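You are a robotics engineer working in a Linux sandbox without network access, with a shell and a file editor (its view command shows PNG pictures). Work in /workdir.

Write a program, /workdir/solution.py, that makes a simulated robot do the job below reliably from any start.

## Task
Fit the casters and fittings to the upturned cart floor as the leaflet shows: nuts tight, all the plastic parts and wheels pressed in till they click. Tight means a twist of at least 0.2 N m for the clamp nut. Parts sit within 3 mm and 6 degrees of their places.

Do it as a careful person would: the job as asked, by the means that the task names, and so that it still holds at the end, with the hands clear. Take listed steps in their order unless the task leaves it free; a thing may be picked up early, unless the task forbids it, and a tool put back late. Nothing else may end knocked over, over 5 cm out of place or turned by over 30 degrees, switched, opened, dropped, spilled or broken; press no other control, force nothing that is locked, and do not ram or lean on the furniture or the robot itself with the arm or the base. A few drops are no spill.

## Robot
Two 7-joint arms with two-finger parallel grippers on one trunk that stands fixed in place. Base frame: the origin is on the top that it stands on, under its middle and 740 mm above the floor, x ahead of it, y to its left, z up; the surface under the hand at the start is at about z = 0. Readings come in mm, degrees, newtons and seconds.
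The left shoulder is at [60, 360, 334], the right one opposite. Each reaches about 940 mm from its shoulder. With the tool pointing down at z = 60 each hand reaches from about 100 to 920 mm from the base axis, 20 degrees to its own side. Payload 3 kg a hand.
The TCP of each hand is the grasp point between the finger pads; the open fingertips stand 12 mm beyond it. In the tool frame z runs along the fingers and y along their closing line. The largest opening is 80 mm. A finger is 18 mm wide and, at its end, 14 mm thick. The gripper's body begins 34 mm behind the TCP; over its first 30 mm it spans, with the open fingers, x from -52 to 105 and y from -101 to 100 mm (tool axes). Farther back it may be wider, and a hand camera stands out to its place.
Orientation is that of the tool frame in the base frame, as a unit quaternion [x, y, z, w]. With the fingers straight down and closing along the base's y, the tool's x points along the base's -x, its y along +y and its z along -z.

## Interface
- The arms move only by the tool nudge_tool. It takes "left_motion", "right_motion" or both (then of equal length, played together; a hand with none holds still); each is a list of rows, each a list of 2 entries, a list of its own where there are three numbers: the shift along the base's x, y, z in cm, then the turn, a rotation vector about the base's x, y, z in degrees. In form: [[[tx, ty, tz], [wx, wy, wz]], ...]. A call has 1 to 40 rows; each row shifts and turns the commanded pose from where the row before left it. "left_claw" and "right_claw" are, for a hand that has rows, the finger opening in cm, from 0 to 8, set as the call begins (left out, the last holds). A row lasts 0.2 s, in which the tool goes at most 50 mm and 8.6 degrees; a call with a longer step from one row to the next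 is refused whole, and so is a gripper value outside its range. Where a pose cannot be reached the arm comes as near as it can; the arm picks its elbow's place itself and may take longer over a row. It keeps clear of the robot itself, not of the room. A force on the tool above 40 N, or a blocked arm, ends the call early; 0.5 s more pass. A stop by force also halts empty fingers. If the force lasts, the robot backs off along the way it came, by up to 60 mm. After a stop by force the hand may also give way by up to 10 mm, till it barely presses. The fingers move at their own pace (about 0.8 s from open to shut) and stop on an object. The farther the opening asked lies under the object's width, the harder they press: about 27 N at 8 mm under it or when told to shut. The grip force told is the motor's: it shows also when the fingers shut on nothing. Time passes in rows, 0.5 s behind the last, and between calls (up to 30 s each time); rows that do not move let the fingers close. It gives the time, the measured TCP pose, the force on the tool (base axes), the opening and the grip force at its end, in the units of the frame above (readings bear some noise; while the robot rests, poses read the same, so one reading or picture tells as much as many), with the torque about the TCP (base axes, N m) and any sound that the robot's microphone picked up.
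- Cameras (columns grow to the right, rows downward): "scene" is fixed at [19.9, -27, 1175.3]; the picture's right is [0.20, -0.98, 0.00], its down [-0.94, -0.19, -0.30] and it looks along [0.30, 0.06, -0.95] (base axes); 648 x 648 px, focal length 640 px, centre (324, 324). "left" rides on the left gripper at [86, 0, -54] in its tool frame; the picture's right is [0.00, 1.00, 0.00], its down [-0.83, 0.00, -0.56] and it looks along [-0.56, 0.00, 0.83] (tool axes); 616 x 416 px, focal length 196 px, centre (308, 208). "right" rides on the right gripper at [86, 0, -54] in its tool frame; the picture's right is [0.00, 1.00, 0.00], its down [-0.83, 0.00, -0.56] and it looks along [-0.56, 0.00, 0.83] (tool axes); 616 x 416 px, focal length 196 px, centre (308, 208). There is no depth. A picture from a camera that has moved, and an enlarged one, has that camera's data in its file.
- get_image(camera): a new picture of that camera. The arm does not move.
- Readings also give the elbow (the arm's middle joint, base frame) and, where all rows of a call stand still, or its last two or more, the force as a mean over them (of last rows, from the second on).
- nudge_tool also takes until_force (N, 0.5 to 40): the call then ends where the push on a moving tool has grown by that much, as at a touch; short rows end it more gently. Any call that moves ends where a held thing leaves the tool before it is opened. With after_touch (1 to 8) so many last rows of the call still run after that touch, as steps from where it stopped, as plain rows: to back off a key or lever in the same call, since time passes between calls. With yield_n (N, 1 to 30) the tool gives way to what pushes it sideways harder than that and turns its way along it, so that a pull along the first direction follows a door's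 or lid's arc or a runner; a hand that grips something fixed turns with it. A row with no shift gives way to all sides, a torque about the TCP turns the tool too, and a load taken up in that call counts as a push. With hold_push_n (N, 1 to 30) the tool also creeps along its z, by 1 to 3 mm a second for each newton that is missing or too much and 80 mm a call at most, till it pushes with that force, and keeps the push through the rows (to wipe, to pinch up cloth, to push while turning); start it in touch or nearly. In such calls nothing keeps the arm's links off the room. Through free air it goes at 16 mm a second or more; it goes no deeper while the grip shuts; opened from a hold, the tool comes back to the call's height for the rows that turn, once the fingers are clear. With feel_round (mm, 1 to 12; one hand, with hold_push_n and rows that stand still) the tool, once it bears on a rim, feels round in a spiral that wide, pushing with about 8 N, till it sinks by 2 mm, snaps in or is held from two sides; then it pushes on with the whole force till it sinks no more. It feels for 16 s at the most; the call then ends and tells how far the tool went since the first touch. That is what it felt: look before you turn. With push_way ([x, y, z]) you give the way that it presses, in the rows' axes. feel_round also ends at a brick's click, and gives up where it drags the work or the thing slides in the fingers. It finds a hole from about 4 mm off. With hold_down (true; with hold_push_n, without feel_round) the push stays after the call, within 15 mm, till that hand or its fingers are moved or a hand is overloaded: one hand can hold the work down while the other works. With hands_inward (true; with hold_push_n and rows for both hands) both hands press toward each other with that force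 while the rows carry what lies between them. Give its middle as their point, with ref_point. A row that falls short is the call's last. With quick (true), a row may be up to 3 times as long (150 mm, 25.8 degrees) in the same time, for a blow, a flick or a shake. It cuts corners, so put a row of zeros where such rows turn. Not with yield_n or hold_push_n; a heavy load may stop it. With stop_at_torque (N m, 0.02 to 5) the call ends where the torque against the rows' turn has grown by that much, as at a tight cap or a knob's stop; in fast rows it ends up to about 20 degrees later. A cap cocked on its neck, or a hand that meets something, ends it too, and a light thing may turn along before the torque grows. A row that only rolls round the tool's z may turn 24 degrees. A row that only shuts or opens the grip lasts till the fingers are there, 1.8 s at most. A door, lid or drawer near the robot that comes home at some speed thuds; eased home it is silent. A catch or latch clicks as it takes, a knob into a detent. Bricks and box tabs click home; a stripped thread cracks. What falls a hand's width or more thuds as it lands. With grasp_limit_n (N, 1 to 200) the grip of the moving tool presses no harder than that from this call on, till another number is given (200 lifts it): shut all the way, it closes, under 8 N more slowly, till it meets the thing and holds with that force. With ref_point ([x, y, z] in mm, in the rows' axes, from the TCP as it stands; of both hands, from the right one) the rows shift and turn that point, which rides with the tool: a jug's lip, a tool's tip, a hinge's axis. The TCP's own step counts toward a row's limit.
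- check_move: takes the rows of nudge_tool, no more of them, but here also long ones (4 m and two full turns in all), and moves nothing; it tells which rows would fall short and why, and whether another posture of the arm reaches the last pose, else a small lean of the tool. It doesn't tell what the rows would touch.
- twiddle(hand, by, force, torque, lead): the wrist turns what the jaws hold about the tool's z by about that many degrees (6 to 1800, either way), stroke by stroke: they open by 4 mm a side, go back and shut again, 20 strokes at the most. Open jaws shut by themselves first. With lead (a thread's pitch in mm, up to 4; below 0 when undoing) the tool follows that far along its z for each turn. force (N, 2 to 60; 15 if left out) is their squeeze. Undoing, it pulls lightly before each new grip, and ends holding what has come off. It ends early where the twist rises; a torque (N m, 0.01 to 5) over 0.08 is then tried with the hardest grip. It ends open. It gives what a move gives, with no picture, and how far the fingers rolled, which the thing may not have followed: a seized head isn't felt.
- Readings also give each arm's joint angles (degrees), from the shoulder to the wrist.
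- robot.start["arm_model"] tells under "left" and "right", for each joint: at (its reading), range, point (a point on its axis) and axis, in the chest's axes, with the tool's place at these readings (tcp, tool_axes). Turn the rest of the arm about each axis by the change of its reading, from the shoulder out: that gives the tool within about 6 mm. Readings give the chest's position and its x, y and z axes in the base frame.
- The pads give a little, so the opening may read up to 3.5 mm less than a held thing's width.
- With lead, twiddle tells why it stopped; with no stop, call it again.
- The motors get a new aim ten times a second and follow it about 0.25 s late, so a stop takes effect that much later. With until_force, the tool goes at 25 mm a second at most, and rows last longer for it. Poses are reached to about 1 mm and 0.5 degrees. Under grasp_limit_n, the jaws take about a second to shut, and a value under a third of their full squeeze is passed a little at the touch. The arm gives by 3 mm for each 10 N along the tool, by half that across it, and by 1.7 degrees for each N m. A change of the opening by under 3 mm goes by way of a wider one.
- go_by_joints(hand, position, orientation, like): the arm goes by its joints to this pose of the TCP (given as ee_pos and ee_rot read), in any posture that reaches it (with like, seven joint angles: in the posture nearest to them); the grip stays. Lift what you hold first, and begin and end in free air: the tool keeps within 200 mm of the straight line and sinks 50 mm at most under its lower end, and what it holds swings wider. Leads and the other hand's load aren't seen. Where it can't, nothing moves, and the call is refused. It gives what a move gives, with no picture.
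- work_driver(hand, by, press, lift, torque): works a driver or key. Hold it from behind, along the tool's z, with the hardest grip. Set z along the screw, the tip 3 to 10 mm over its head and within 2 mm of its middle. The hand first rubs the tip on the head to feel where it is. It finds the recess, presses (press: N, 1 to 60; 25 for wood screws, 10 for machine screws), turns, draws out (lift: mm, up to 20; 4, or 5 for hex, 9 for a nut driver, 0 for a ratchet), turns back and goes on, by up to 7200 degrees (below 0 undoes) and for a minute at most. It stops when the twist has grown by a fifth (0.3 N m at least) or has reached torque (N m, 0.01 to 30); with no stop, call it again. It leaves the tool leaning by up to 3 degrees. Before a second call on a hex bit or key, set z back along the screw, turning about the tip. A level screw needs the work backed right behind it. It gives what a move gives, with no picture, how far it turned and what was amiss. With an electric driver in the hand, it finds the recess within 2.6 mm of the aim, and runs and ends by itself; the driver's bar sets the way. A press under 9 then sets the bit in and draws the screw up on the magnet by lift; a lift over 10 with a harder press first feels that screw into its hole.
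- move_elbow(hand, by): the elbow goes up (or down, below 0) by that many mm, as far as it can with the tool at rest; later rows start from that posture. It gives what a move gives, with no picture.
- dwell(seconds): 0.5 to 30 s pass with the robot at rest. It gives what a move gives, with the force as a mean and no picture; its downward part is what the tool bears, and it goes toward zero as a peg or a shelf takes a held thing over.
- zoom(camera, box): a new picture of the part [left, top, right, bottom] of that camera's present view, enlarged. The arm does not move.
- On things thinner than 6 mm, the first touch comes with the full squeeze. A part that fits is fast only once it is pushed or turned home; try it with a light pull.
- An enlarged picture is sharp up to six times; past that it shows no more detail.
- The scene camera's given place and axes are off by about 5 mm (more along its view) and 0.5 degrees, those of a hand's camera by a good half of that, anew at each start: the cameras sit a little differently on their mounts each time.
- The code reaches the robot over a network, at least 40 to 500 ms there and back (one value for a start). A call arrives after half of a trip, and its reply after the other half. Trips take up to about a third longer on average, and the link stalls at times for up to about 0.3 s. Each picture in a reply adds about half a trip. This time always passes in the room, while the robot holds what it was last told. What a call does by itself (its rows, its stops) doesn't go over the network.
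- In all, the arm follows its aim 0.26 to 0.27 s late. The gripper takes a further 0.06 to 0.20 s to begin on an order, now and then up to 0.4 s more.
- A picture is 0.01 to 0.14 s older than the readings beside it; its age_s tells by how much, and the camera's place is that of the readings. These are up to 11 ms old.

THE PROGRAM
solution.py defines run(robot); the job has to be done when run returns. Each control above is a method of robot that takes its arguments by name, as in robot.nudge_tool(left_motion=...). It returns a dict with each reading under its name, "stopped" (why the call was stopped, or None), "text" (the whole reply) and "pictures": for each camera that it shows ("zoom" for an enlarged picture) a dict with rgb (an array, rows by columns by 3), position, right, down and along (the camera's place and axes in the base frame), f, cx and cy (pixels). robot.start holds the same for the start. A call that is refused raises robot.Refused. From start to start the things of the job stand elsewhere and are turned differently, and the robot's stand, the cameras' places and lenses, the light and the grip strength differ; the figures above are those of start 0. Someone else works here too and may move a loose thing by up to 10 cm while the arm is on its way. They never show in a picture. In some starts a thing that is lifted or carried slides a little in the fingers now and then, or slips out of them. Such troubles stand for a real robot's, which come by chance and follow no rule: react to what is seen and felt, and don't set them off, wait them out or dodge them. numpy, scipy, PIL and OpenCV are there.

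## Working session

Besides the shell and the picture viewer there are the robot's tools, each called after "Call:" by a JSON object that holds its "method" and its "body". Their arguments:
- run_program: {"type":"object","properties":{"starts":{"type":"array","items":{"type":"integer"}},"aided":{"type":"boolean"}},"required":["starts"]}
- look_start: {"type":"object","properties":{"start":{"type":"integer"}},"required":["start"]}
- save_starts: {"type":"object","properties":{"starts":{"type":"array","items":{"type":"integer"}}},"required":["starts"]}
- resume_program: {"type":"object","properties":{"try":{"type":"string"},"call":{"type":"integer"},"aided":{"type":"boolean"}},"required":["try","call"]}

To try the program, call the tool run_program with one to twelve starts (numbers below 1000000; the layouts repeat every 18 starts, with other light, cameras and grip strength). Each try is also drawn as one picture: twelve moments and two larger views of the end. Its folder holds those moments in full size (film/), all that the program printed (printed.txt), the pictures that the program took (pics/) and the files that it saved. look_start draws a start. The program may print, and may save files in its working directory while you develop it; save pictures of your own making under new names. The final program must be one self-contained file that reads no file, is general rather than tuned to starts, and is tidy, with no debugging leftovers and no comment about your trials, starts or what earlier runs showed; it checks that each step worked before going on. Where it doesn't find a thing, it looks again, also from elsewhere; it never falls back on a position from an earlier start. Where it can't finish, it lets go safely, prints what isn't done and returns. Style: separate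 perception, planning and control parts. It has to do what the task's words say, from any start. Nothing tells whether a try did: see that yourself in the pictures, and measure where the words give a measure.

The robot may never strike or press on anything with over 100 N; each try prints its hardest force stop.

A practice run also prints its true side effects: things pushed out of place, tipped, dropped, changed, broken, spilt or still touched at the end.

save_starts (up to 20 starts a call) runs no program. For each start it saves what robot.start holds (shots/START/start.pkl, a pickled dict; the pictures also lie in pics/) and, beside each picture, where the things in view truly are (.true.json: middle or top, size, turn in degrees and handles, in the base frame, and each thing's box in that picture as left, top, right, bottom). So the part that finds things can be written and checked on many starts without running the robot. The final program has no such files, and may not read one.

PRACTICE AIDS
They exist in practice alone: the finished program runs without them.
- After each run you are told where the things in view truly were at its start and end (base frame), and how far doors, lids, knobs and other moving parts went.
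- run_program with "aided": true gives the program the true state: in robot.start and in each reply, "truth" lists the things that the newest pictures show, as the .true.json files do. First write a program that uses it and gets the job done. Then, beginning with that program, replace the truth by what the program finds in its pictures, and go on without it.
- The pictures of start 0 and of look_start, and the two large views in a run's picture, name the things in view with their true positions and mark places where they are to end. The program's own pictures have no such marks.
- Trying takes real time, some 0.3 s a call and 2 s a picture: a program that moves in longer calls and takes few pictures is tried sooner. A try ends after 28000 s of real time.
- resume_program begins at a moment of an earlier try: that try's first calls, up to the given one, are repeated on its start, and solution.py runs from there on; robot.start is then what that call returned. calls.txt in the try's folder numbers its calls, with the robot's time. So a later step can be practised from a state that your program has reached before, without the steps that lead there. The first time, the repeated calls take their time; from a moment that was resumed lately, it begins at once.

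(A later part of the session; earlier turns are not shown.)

```bash
cd /workdir && ./L 042_start31 108 200 | cut -c1-250
```

```text
[108 t179] r 12 [ 310.67 -325.04 1.2 ] (620.0,-192.2,282.6 y-52.5 p30.0) F [-0.3, -0.3, 0.1] M [0.01, 0.01, -0.03] w 80.0 
[109 t180] r 5 [ 2.37 -0.64 -195.38] (624.6,-190.4,85.4 y-52.7 p30.1) F [0.5, -0.5, 1.1] M [0.02, 0.02, -0.01] w 80.0 
[110 t181] r 1 [0. 0. 0.] (624.2,-190.4,85.4 y-52.6 p30.0) F [1.0, 0.5, -0.3] M [-0.01, 0.0, 0.01] w 80.0 
[111 t181] = near door catch q0.69 door catch@[ 616.3 -185.2 12.4]L0 was [ 616.2 -184.7 12.4]
[113 t183] r 1 [-1.93 -3.14 1.82] {claw: 5.0} (621.5,-194.0,87.4 y-54.4 p30.0) F [0.3, 0.1, -0.4] M [-0.03, 0.01, -0.03] w 50.1 
[114 t185] r 9 [ 0.77 0.46 -40.7 ] {uf: 4} (622.8,-194.9,46.5 y-54.4 p29.8) F [-0.2, -0.5, 0.4] M [-0.01, -0.05, -0.01] w 50.1 
[115 t186] r 2 [0. 1. 0.] (622.7,-193.9,46.7 y-54.4 p29.9) F [0.0, 0.1, 0.1] M [0.01, 0.02, 0.01] w 50.1 
[116 t188] r 4 [ -0.43 0.36 -19.48] {uf: 4} (622.9,-193.3,27.7 y-54.3 p30.1) F [1.0, 0.1, -0.8] M [0.0, 0.01, -0.01] w 50.1 
[117 t189] r 1 [0. 0. 0.] {claw: 0.0} (622.9,-193.4,27.6 y-53.9 p30.0) F [0.6, 0.2, -0.9] M [0.0, 0.0, 0.0] w 37.4 
[118 t192] r 5 [ 0. 0. 30.] {uf: 9} (622.8,-192.7,57.0 y-53.9 p30.0) F [0.1, 1.1, -0.8] M [-0.03, 0.02, 0.02] w 37.4 
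[118 t192] > insert (309.2,59.7,7.0 y90.0 p180.0)
[120 t194] r 5 [ 0. 0. 223.] (622.6,-193.8,282.1 y-53.8 p30.1) F [-0.4, 0.5, -0.1] M [-0.01, -0.02, -0.01] w 37.4 
[121 t196] r 12 [-303.17 253.51 -2.1 ] (488.3,-65.1,279.1 y-28.8 p29.9) F [-1.1, 1.8, -0.1] M [-0.09, -0.09, 0.01] w 0.1 stopped in row 7 (right hand): the held thing left the tool; the comm
[121 t196] ! insert TROUBLE the right hand didnt get there: stopped in row 7 (right hand): the held thing left the tool
[121 t196] ! fit TROUBLE the right hand didnt get there: stopped in row 7 (right hand): the held thing left the tool
[121 t196] PRINT Trying again: the right hand didnt get there: stopped in row 7 (right hand): the held thing left the tool.
[121 t196] > recover door catch,(309.2,59.7,7.0 y90.0 p180.0)
[121 t196] > unload 
[122 t197] r 1 [0. 0. 0.] {claw: 0.8099999999999999} (489.8,-66.8,278.3 y-29.1 p29.9) F [0.1, 0.9, -0.1] M [-0.01, 0.0, -0.02] w 8.1 
[123 t199] r 3 [ 0. 0. 45.] {uf: 12} (488.5,-68.0,323.4 y-29.2 p29.8) F [-0.4, -0.4, -0.4] M [0.0, 0.0, -0.01] w 8.1 
[123 t199] > look_anew [479.36 -60.16 264.22]
[123 t199] > look_at [479.36 -60.16 15. ],240,190,-29.18,20
[125 t201] r 4 [ -18.52 11.25 -155.66] {claw: 8.0} (471.6,-55.5,167.4 y-20.2 p15.5) F [-0.7, 0.1, 0.4] M [0.01, -0.02, -0.02] w 79.8 
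[126 t202] r 2 [0. 0. 0.] (471.5,-55.5,167.4 y-20.2 p15.4) F [0.5, 0.3, -1.7] M [0.02, 0.0, 0.01] w 79.8 
[127 t202] > look_at [479.36 -60.16 15. ],240,190,90.82,20
[129 t208] r 24 [ 9.6 -14.49 0.34] {claw: 8.0} (481.2,-69.9,167.9 y100.0 p14.9) F [0.8, -0.4, -0.6] M [0.0, -0.02, -0.01] w 79.8 
[130 t209] r 2 [0. 0. 0.] (481.2,-70.2,167.5 y99.8 p14.9) F [-0.4, -0.4, -0.2] M [-0.01, -0.02, 0.0] w 79.8 
[131 t209] = near pivot bush q0.64 pivot bush@[ 343.9 -242.9 11.9]L3 was [ 343.6 -242.7 11.9]
[131 t209] > take_stock [.,.]
[131 t209] = find_parts door catch 1 [[0.60,door catch@[ 532.9 -102.2 8.2]L2]]
[131 t209] CP door catch [309.2 59.7 7. ]
[131 t209] > set_aside door catch@[ 532.9 -102.2 8.2]L2,<right c22 w25 p6.0,6.0 o0 to(556.1,-404.1,15.6 y45.0 p-0.0)>
[132 t232] r 1 [0. 0. 0.] {claw: 8.0} (481.2,-70.2,167.5 y99.8 p14.9) F [-0.8, 0.4, 0.0] M [-0.04, -0.03, -0.02] w 79.8 
[136 t235] r 12 [ 51.82 -32.16 -91.9 ] (533.3,-101.8,75.3 y35.6 p0.3) F [0.0, -0.9, 0.3] M [0.01, -0.02, 0.03] w 79.8 
[137 t236] r 1 [0. 0. 0.] (533.3,-101.8,75.3 y35.5 p0.2) F [-0.2, 1.3, 0.9] M [0.0, 0.0, 0.01] w 79.8 
[138 t236] = near door catch q0.70 door catch@[ 532.5 -102.3 8.2]L2 was [ 532.9 -102.2 8.2]
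[140 t238] r 1 [-0.7 -0.6 0.3] {claw: 3.7} (532.8,-102.6,75.1 y35.5 p-0.3) F [0.4, 0.6, -0.1] M [0.03, 0.0, -0.03] w 36.6 
[141 t240] r 8 [ -0.2 0.2 -36.7] {uf: 4} (532.1,-104.4,39.3 y35.5 p-0.3) F [0.6, 0.3, 0.7] M [0.0, -0.01, 0.0] w 36.6 
[142 t241] r 3 [ 0. 2. -1.] (532.2,-101.5,38.0 y35.5 p-0.3) F [-0.1, 0.1, 0.6] M [0.01, -0.04, 0.0] w 36.6 
[143 t242] r 2 [ 0. -1. 0.] (532.1,-102.6,37.9 y35.5 p-0.3) F [0.0, 0.1, 0.3] M [-0.02, -0.01, 0.01] w 36.6 
[144 t244] r 5 [ 0.5 0.2 -22.3] {uf: 4} (533.9,-102.1,15.4 y35.5 p0.3) F [-0.2, -0.3, 0.7] M [0.01, -0.02, 0.0] w 36.6 
[145 t245] r 2 [-1. 0. 0.] (532.1,-102.4,14.9 y35.5 p0.3) F [-0.1, 0.3, -0.8] M [0.04, 0.0, -0.02] w 36.6 
[146 t246] r 1 [0. 0. 0.] {claw: 0.0} (532.3,-102.6,15.0 y35.2 p0.4) F [-0.3, 0.5, 1.0] M [0.04, -0.01, 0.02] w 24.2 
[147 t249] r 5 [ 0. 0. 30.] {uf: 9} (531.0,-103.8,44.5 y35.2 p0.4) F [-0.1, -0.7, 0.9] M [-0.02, -0.02, -0.02] w 24.2 
[149 t250] r 1 [ 0. 0. 40.5] (530.2,-103.3,85.7 y35.2 p0.4) F [-0.7, 0.1, 0.0] M [-0.01, 0.05, 0.01] w 24.2 
[150 t252] r 8 [ 25.91 -300.81 -0.7 ] (556.9,-401.3,85.1 y44.7 p0.1) F [-0.8, 0.4, 0.5] M [0.01, 0.01, -0.01] w 24.2 
[151 t253] r 2 [ -0.79 -2.81 -53.5 ] (557.4,-404.3,31.5 y45.2 p-0.5) F [0.4, 0.3, -0.6] M [-0.01, -0.01, 0.01] w 24.2 
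[152 t254] r 1 [0. 0. 0.] (557.6,-404.0,31.6 y45.2 p-0.5) F [-0.6, -0.8, -0.7] M [0.01, 0.03, 0.0] w 24.2 
[153 t254] = in_hand door catch q0.75 [-1.61 0.04 0.11 -0.01 0.11 0.01]
[154 t256] r 6 [-2. -1. -9.] (555.0,-406.8,22.4 y45.2 p-0.5) F [-0.5, -0.5, -0.7] M [0.02, -0.05, 0.02] w 24.2 
[155 t257] r 2 [ 0. 1. -1.] (554.8,-405.9,21.4 y45.2 p-0.5) F [0.1, -0.2, -0.2] M [0.04, 0.01, 0.01] w 24.2 
[156 t258] r 2 [0. 1. 0.] (554.6,-405.0,21.5 y45.2 p-0.5) F [0.1, -0.6, -0.7] M [-0.01, 0.04, -0.01] w 24.2 
[157 t260] r 7 [ 0.38 -0.28 -6.79] {uf: 2} (556.9,-404.4,15.3 y45.2 p0.0) F [-0.3, -0.1, -0.6] M [0.0, 0.03, -0.03] w 24.2 
[158 t261] r 1 [0. 0. 0.] {claw: 3.62} (556.9,-404.4,15.2 y45.2 p0.0) F [0.2, 0.1, 0.0] M [0.02, -0.01, -0.01] w 36.4 
[159 t263] r 3 [ 0. 0. 45.] {uf: 12} (555.8,-404.9,59.1 y45.2 p0.0) F [-0.7, 0.6, -0.5] M [0.01, 0.0, 0.0] w 36.4 
[159 t263] > look_anew [ 557.88 -403.1 7.79]
[159 t263] > look_at [ 557.88 -403.1 15. ],240,190,45.18,20
[161 t265] r 3 [ -5.57 -4.62 108.64] {claw: 8.0} (549.5,-410.2,167.6 y40.2 p14.8) F [-0.1, -0.7, 0.2] M [-0.01, 0.01, -0.02] w 80.1 
[162 t266] r 2 [0. 0. 0.] (549.7,-410.2,167.4 y40.3 p14.9) F [-0.4, 0.3, 0.7] M [0.02, 0.01, 0.02] w 80.1 
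[163 t266] > look_at [ 557.88 -403.1 15. ],240,190,165.18,20
[165 t271] r 24 [17.56 3.68 0.34] {claw: 8.0} (566.9,-406.2,167.7 y160.1 p15.2) F [0.6, 0.1, -0.2] M [0.03, -0.01, -0.03] w 80.1 
[166 t272] r 2 [0. 0. 0.] (567.1,-406.1,167.8 y159.9 p15.2) F [-0.1, -0.5, -0.2] M [0.03, 0.05, 0.03] w 80.1 
[167 t272] > take_stock [.,.]
[167 t272] = find_parts door catch 1 [[0.60,door catch@[ 557.1 -404.1 8.2]L2]]
[167 t272] CP door catch [309.2 59.7 7. ]
[167 t272] > set_aside door catch@[ 557.1 -404.1 8.2]L2,<right c24 w38 p6.0,6.0 o0 to(564.6,-395.4,21.1 y45.0 p55.0)>
[168 t280] r 1 [0. 0. 0.] {claw: 8.0} (567.1,-406.1,167.8 y159.9 p15.2) F [0.8, -0.2, 0.2] M [0.01, 0.02, -0.01] w 80.1 
[172 t283] r 8 [ -3.65 -4.09 -87.44] (564.1,-408.9,81.6 y136.0 p-34.9) F [0.3, 0.1, 0.3] M [-0.01, 0.01, 0.01] w 80.1 
[173 t284] r 1 [0. 0. 0.] (563.1,-409.2,81.0 y135.8 p-34.9) F [-0.3, 0.3, -0.2] M [0.02, -0.05, 0.01] w 80.1 
[174 t284] = near door catch q0.43 door catch@[ 560.2 -406.9 8.2]L2 was [ 557.1 -404.1 8.2]
[174 t284] CP door catch [309.2 59.7 7. ]
[174 t284] > set_aside door catch@[ 560.2 -406.9 8.2]L2,<right c2 w38 p6.0,6.0 o0 to(560.0,-412.4,16.1 y120.0 p0.0)>
[175 t298] r 1 [0. 0. 0.] {claw: 8.0} (563.1,-409.2,81.0 y135.8 p-34.9) F [0.6, 0.5, -0.4] M [-0.01, 0.0, -0.01] w 80.1 
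[179 t300] r 6 [ 0.38 -1.6 -4.9 ] (563.8,-410.4,76.0 y129.8 p-0.0) F [-0.2, 0.3, 0.0] M [-0.04, 0.01, -0.02] w 80.1 
[180 t301] r 1 [0. 0. 0.] (564.3,-410.4,76.4 y129.8 p-0.0) F [0.8, 0.0, 0.8] M [0.03, -0.02, -0.02] w 80.1 
[181 t301] = near door catch q0.46 door catch@[ 560.7 -407.2 12.4]L4 was [ 560.2 -406.9 8.2]
[181 t301] CP door catch [309.2 59.7 7. ]
[181 t301] > set_aside door catch@[ 560.7 -407.2 12.4]L4,<right c23 w38 p6.0,6.0 o0 to(555.6,-404.8,16.5 y120.0 p48.0)>
[182 t312] r 1 [0. 0. 0.] {claw: 8.0} (564.3,-410.4,76.4 y129.8 p-0.0) F [0.4, 0.7, 0.3] M [-0.04, -0.01, 0.01] w 80.1 
[186 t314] r 4 [-1.1 0.77 0.25] (562.9,-410.3,76.7 y136.2 p-20.3) F [1.0, 0.7, 0.5] M [-0.01, 0.05, -0.02] w 80.1 
[187 t315] r 1 [0. 0. 0.] (562.9,-410.4,76.7 y136.1 p-20.2) F [-1.2, 0.0, 0.5] M [0.02, -0.02, -0.03] w 80.1 
[188 t315] = near door catch q0.46 door catch@[ 564.4 -411. 8.2]L2 was [ 560.7 -407.2 12.4]
[188 t315] CP door catch [309.2 59.7 7. ]
[188 t315] > set_aside door catch@[ 564.4 -411. 8.2]L2,<right c2 w38 p6.0,6.0 o0 to(562.4,-404.0,16.1 y-30.0 p-0.0)>
[189 t326] r 1 [0. 0. 0.] {claw: 8.0} (562.9,-410.4,76.7 y136.1 p-20.2) F [0.4, -0.5, 0.6] M [-0.01, -0.04, -0.03] w 80.1 
[193 t328] r 3 [-2.11 3.08 -0.6 ] (561.3,-407.3,75.8 y134.9 p0.1) F [-0.9, 0.5, -0.2] M [-0.02, -0.01, -0.01] w 80.1 
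[194 t329] r 1 [0. 0. 0.] (561.1,-407.4,75.6 y134.9 p0.1) F [-0.2, 0.3, 0.3] M [0.01, 0.01, 0.02] w 80.1 
[195 t329] = near door catch q0.45 door catch@[ 560.5 -407.1 12.4]L4 was [ 564.4 -411. 8.2]
[195 t329] CP door catch [309.2 59.7 7. ]
[195 t329] > set_aside door catch@[ 560.5 -407.1 12.4]L4,<right c23 w38 p6.0,6.0 o0 to(551.6,-402.8,16.5 y120.0 p48.0)>
[196 t341] r 1 [0. 0. 0.] {claw: 8.0} (561.1,-407.4,75.6 y134.9 p0.1) F [0.0, -0.9, -0.1] M [-0.02, 0.01, 0.0] w 80.1 
[200 t343] r 3 [ 1.94 -2.03 1.05] (562.9,-408.7,76.9 y137.4 p-19.9) F [-0.1, -0.8, 1.2] M [0.0, 0.02, 0.01] w 80.1 
```

```bash
cd /workdir && cat dev/cpl.py && ./L 042_start31 225 300 | cut -c1-220
```

```text
# load the dev build offline with a checkpoint:  from cpl import *; job=cp('014_start2',107)
import subprocess,glob,pickle,types,sys
_s=''.join(open(f).read() for f in sorted(glob.glob('/workdir/src/*.py')))+"\nQUICK=False\nRESUME=None\nSTOP=None\n"+open('/workdir/dev/harness.py').read()
exec(compile(_s,'sol','exec'),globals())
def dlog(*a): print(*a)
def rd(run): return glob.glob(f'/workdir/runs/{run}*')[0]
def cp(run,n): return restore(types.SimpleNamespace(), f'{rd(run)}/cp{n}.pkl')
def vw(run,n,mount=None):
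    p,e,tc,o=pickle.load(open(f'{rd(run)}/v{n}.pkl','rb')); m=mount or Mount()
    if not mount: m.set(e); m.table_colour=tc
    return View(p,m,o)
def draw(view,items,scale=1):
    im=cv2.resize(view.rgb,None,fx=scale,fy=scale,interpolation=cv2.INTER_CUBIC)
    for (shape,pose),c in zip(items,itertools.cycle([(255,0,0),(0,200,0),(0,0,255),(255,0,255)])):
        for x,y in (view.project(apply(pose,visible_edges(view,shape,pose)[0]))+.5)*scale-.5: cv2.circle(im,(int(round(x)),int(round(y))),0 if scale==1 else 1,c,-1)
    return im
def show(ims,cols=2,name='a'):
    h=max(i.shape[0] for i in ims); w=max(i.shape[1] for i in ims); rows=-(-len(ims)//cols); out=np.zeros((rows*h,cols*w,3),np.uint8)
    for k,i in enumerate(ims): out[k//cols*h:k//cols*h+i.shape[0],k%cols*w:k%cols*w+i.shape[1]]=i
    cv2.imwrite(f'/workdir/view/{name}.png',out[...,::-1])
[228 t401] r 3 [ 1.69 -2.74 0.25] (562.4,-409.8,77.5 y136.5 p-19.9) F [0.1, -1.0, 0.3] M [0.05, -0.01, 0.04] w 80.1 
[229 t402] r 1 [0. 0. 0.] (562.4,-410.2,77.3 y136.5 p-19.9) F [-1.1, -0.4, 0.3] M [0.02, 0.02, -0.01] w 80.1 
[230 t402] = near door catch q0.56 door catch@[ 558.4 -404. 8.2]L2 was [ 560.3 -407.2 12.4]
[230 t402] CP door catch [309.2 59.7 7. ]
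[230 t402] > set_aside door catch@[ 558.4 -404. 8.2]L2,<right c2 w38 p6.0,6.0 o0 to(562.4,-404.0,16.1 y-30.0 p-0.0)>
[231 t415] r 1 [0. 0. 0.] {claw: 8.0} (562.4,-410.3,77.4 y136.5 p-19.9) F [0.2, -0.4, 0.4] M [0.02, -0.01, 0.0] w 80.1 
[232 t415] check right right hand would fall short: row 1 (row 1: joint 7 at its end (1 is at the shoulder); short by 21.0 mm and 60.0 degrees; another posture of the arm reaches the last po
[235 t416] r 1 [ 0. 0. 37.6] (563.5,-408.7,114.5 y136.4 p-19.8) F [0.0, 0.0, 0.1] M [0.02, 0.0, 0.02] w 80.1 
[236 t422] r 24 [-1.77 0.75 0.5 ] (561.0,-409.5,115.2 y-49.8 p0.0) F [-1.0, -0.2, -1.6] M [0.03, -0.01, 0.04] w 80.1 
[237 t423] r 1 [ 0.73 1.55 -39.1 ] (562.5,-408.0,77.4 y-49.0 p0.0) F [-0.3, -0.3, -0.3] M [0.02, -0.05, 0.02] w 80.1 
[238 t423] r 1 [0. 0. 0.] (562.0,-407.6,77.2 y-49.0 p0.0) F [0.2, -0.3, 0.1] M [0.01, 0.03, 0.03] w 80.1 
[239 t423] = near door catch q0.69 door catch@[ 557.3 -404. 8.2]L2 was [ 558.4 -404. 8.2]
[241 t425] r 1 [-1.01 0.01 -1.1 ] {claw: 5.0} (560.9,-407.4,75.4 y-44.3 p0.1) F [0.3, 0.0, 0.8] M [-0.02, 0.02, 0.01] w 49.9 
[242 t428] r 8 [ 0.09 -0.19 -37. ] {uf: 4} (561.0,-407.4,38.4 y-44.3 p0.1) F [0.3, 0.3, -0.5] M [0.03, 0.0, -0.01] w 49.9 
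[243 t429] r 5 [ -0.01 -0.19 -22.3 ] {uf: 4} (560.8,-406.1,15.4 y-44.6 p-0.1) F [1.1, 0.6, -0.2] M [0.01, 0.01, -0.01] w 49.9 
[244 t430] r 2 [ 0. -1. 1.] (560.9,-407.5,16.7 y-44.6 p-0.1) F [0.5, 0.2, 0.7] M [0.04, 0.03, -0.02] w 49.9 
[245 t432] r 1 [0. 0. 0.] {claw: 0.0} (560.9,-407.5,16.7 y-44.6 p-0.1) F [-1.4, 0.4, 0.8] M [0.0, -0.04, 0.02] w 37.1 
[246 t434] r 5 [ 0. 0. 30.] {uf: 9} (561.0,-408.2,46.9 y-44.6 p-0.1) F [0.4, 0.2, -0.7] M [-0.01, 0.01, -0.01] w 37.1 
[248 t436] r 2 [ 1.42 4.18 -14.8 ] (562.9,-403.9,32.5 y-30.5 p-0.1) F [-1.3, 0.2, -0.8] M [-0.02, -0.03, 0.01] w 37.1 
[249 t436] r 1 [0. 0. 0.] (562.8,-403.8,32.5 y-30.1 p-0.1) F [0.6, 0.0, -0.2] M [0.01, 0.05, -0.02] w 37.1 
[250 t436] = in_hand door catch q0.74 [ 0.24 -0.01 0.21 0.02 0.68 -0.03]
[251 t438] r 6 [ 0. 0. -9.] (562.9,-403.8,23.7 y-30.1 p-0.1) F [-0.2, -0.8, 0.2] M [0.0, -0.03, 0.01] w 37.1 
[252 t440] r 2 [ 0. 0. -1.] (563.0,-404.2,22.5 y-30.1 p-0.1) F [-0.4, 0.9, 0.6] M [0.04, 0.02, 0.0] w 37.1 
[253 t442] r 8 [-0.45 0.11 -7.13] {uf: 2} (562.5,-404.6,16.7 y-30.1 p-0.4) F [0.5, 0.1, 0.2] M [0.0, 0.02, -0.02] w 37.1 TOUCH 8 ( 
[254 t443] r 1 [0. 0. 0.] {claw: 4.91} (562.6,-404.6,16.6 y-30.1 p-0.4) F [0.1, -0.5, -0.5] M [-0.03, 0.0, 0.02] w 49.3 
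[255 t445] r 3 [ 0. 0. 45.] {uf: 12} (561.2,-403.9,60.3 y-30.1 p-0.4) F [-0.5, 0.6, 0.5] M [-0.04, 0.03, -0.03] w 49.3 
[255 t445] > look_anew [ 557.9 -401.9 8.55]
[255 t445] > look_at [ 557.9 -401.9 15. ],240,190,-30.13,20
[257 t447] r 3 [-12.68 5.41 107.44] {claw: 8.0} (548.1,-398.5,169.7 y-19.9 p14.4) F [0.3, -0.4, -0.1] M [0.01, -0.01, 0.01] w 80.0 
[258 t448] r 2 [0. 0. 0.] (548.1,-398.3,169.2 y-20.1 p14.7) F [-0.1, 0.3, -0.3] M [0.0, 0.0, 0.0] w 80.0 
[259 t448] > look_at [ 557.9 -401.9 15. ],240,190,89.87,20
[261 t453] r 24 [ 8.07 -13.43 -1.46] {claw: 8.0} (556.3,-412.8,166.2 y80.3 p15.2) F [0.4, -1.1, -0.8] M [0.0, 0.03, 0.03] w 80.0 
[262 t454] r 2 [0. 0. 0.] (556.2,-412.8,166.1 y80.3 p15.1) F [-1.1, -0.3, -0.5] M [0.0, -0.03, -0.02] w 80.0 
[263 t454] > take_stock [.,.]
[263 t454] = find_parts door catch 1 [[0.60,door catch@[ 558.1 -402.2 8.2]L2]]
[263 t454] CP door catch [309.2 59.7 7. ]
[263 t454] > set_aside door catch@[ 558.1 -402.2 8.2]L2,<right c2 w38 p6.0,6.0 o0 to(562.4,-404.0,16.1 y-30.0 p0.0)>
[264 t469] r 1 [0. 0. 0.] {claw: 8.0} (556.2,-412.8,166.1 y80.3 p15.1) F [-0.3, 0.5, -0.4] M [0.01, -0.03, -0.01] w 80.0 
[268 t475] r 24 [ 6.31 8.02 -90. ] (563.1,-404.8,74.9 y-30.6 p0.0) F [0.1, 0.2, -0.4] M [0.02, -0.02, 0.01] w 80.0 
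[269 t476] r 1 [0. 0. 0.] (563.1,-404.5,75.0 y-30.4 p-0.1) F [-0.1, -0.5, 0.0] M [0.01, 0.02, 0.02] w 80.0 
[270 t476] = near door catch q0.68 door catch@[ 557.8 -402. 8.2]L2 was [ 558.1 -402.2 8.2]
[272 t478] r 1 [-0.87 -0.1 1.1 ] {claw: 5.0} (563.1,-404.5,76.1 y-30.4 p-0.1) F [0.2, 0.1, -0.5] M [-0.03, 0.04, -0.01] w 50.2 
[273 t480] r 8 [ -0.87 -0.1 -37.7 ] {uf: 4} (561.5,-404.6,38.4 y-30.5 p0.4) F [0.1, -0.2, -0.1] M [-0.05, 0.01, -0.01] w 50.2 
[274 t481] r 2 [1. 0. 0.] (562.6,-404.1,38.2 y-30.5 p0.4) F [0.5, -0.7, 0.8] M [-0.01, -0.04, -0.01] w 50.2 
[275 t482] r 5 [ -0.37 -0.5 -22.1 ] {uf: 4} (562.8,-405.0,16.4 y-30.5 p0.0) F [-0.5, 0.5, -0.1] M [0.03, 0.0, -0.01] w 50.2 
[276 t484] r 1 [0. 0. 0.] {claw: 0.0} (562.9,-405.0,16.8 y-30.5 p0.0) F [0.4, -0.2, -0.1] M [0.01, -0.02, 0.01] w 37.2 
[277 t486] r 5 [ 0. 0. 30.] {uf: 9} (562.9,-405.0,47.9 y-30.5 p0.0) F [-0.2, 1.1, -0.8] M [0.02, 0.02, 0.0] w 37.2 
[279 t488] r 1 [ -0.48 0.98 -15.8 ] (562.1,-403.7,32.1 y-30.0 p0.0) F [-0.2, -0.7, -1.4] M [-0.03, -0.02, 0.01] w 37.2 
[280 t488] r 1 [0. 0. 0.] (562.1,-403.8,32.0 y-30.0 p0.0) F [-0.1, -0.6, -0.3] M [-0.02, -0.02, 0.02] w 37.2 
[281 t488] = in_hand door catch q0.74 [ 0.61 -0.05 0.26 0.03 0.51 -0.08]
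[282 t490] r 6 [ 1. 0. -9.] (562.9,-404.3,22.1 y-30.0 p0.0) F [0.8, 0.7, 0.5] M [0.01, 0.0, 0.03] w 37.2 
[283 t492] r 7 [ 0.01 0.04 -6.69] {uf: 2} (563.1,-403.9,16.7 y-29.9 p-0.6) F [-0.4, -0.7, 0.6] M [0.04, 0.0, 0.0] w 37.2 TOUCH 7 ( 
[284 t493] r 1 [0. 0. 0.] {claw: 4.92} (563.1,-403.9,16.7 y-29.9 p-0.6) F [0.6, 0.5, -1.0] M [-0.05, -0.02, 0.01] w 49.3 
[285 t496] r 3 [ 0. 0. 45.] {uf: 12} (564.0,-404.7,60.6 y-29.9 p-0.6) F [0.5, -0.7, -0.2] M [-0.01, 0.0, -0.01] w 49.3 
[285 t496] > look_anew [ 558.15 -401.12 8.48]
[285 t496] > look_at [ 558.15 -401.12 15. ],240,190,-29.91,20
[287 t497] r 3 [-15.23 6.99 107.14] {claw: 8.0} (547.5,-395.6,168.2 y-19.7 p14.8) F [-0.7, 0.0, -1.1] M [-0.01, 0.0, -0.01] w 79.9 
[288 t498] r 2 [0. 0. 0.] (547.7,-395.5,168.0 y-19.8 p14.9) F [0.2, -1.3, 0.0] M [-0.02, 0.02, -0.01] w 79.9 
[289 t498] > look_at [ 558.15 -401.12 15. ],240,190,90.09,20
[291 t504] r 24 [ 8.72 -15.45 -0.26] {claw: 8.0} (557.0,-412.0,169.2 y79.8 p15.0) F [0.0, 1.0, -0.4] M [0.02, -0.02, 0.0] w 79.9 
[292 t505] r 2 [0. 0. 0.] (556.9,-412.0,169.0 y79.6 p15.0) F [-0.4, 0.2, 0.3] M [0.04, -0.03, -0.02] w 79.9 
[293 t505] > take_stock [.,.]
[293 t505] = find_parts door catch 1 [[0.60,door catch@[ 558.3 -401.4 8.2]L2]]
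[293 t505] CP door catch [309.2 59.7 7. ]
[293 t505] > set_aside door catch@[ 558.3 -401.4 8.2]L2,<right c2 w38 p6.0,6.0 o0 to(562.4,-404.0,16.1 y-30.0 p0.0)>
[294 t519] r 1 [0. 0. 0.] {claw: 8.0} (556.9,-412.0,169.0 y79.6 p14.9) F [-0.2, -0.2, 0.9] M [-0.03, 0.02, 0.02] w 79.9 
[298 t525] r 24 [ 5.89 7.99 -92.9 ] (561.9,-404.7,75.1 y-29.8 p0.0) F [-0.2, -0.4, -0.6] M [-0.02, -0.02, -0.03] w 79.9 
[299 t526] r 1 [0. 0. 0.] (561.9,-404.6,75.3 y-29.5 p0.0) F [-0.5, 0.0, 0.4] M [-0.02, 0.01, 0.01] w 79.9 
[300 t526] = near door catch q0.71 door catch@[ 558.3 -401.4 8.2]L2 was [ 558.3 -401.4 8.2]
```

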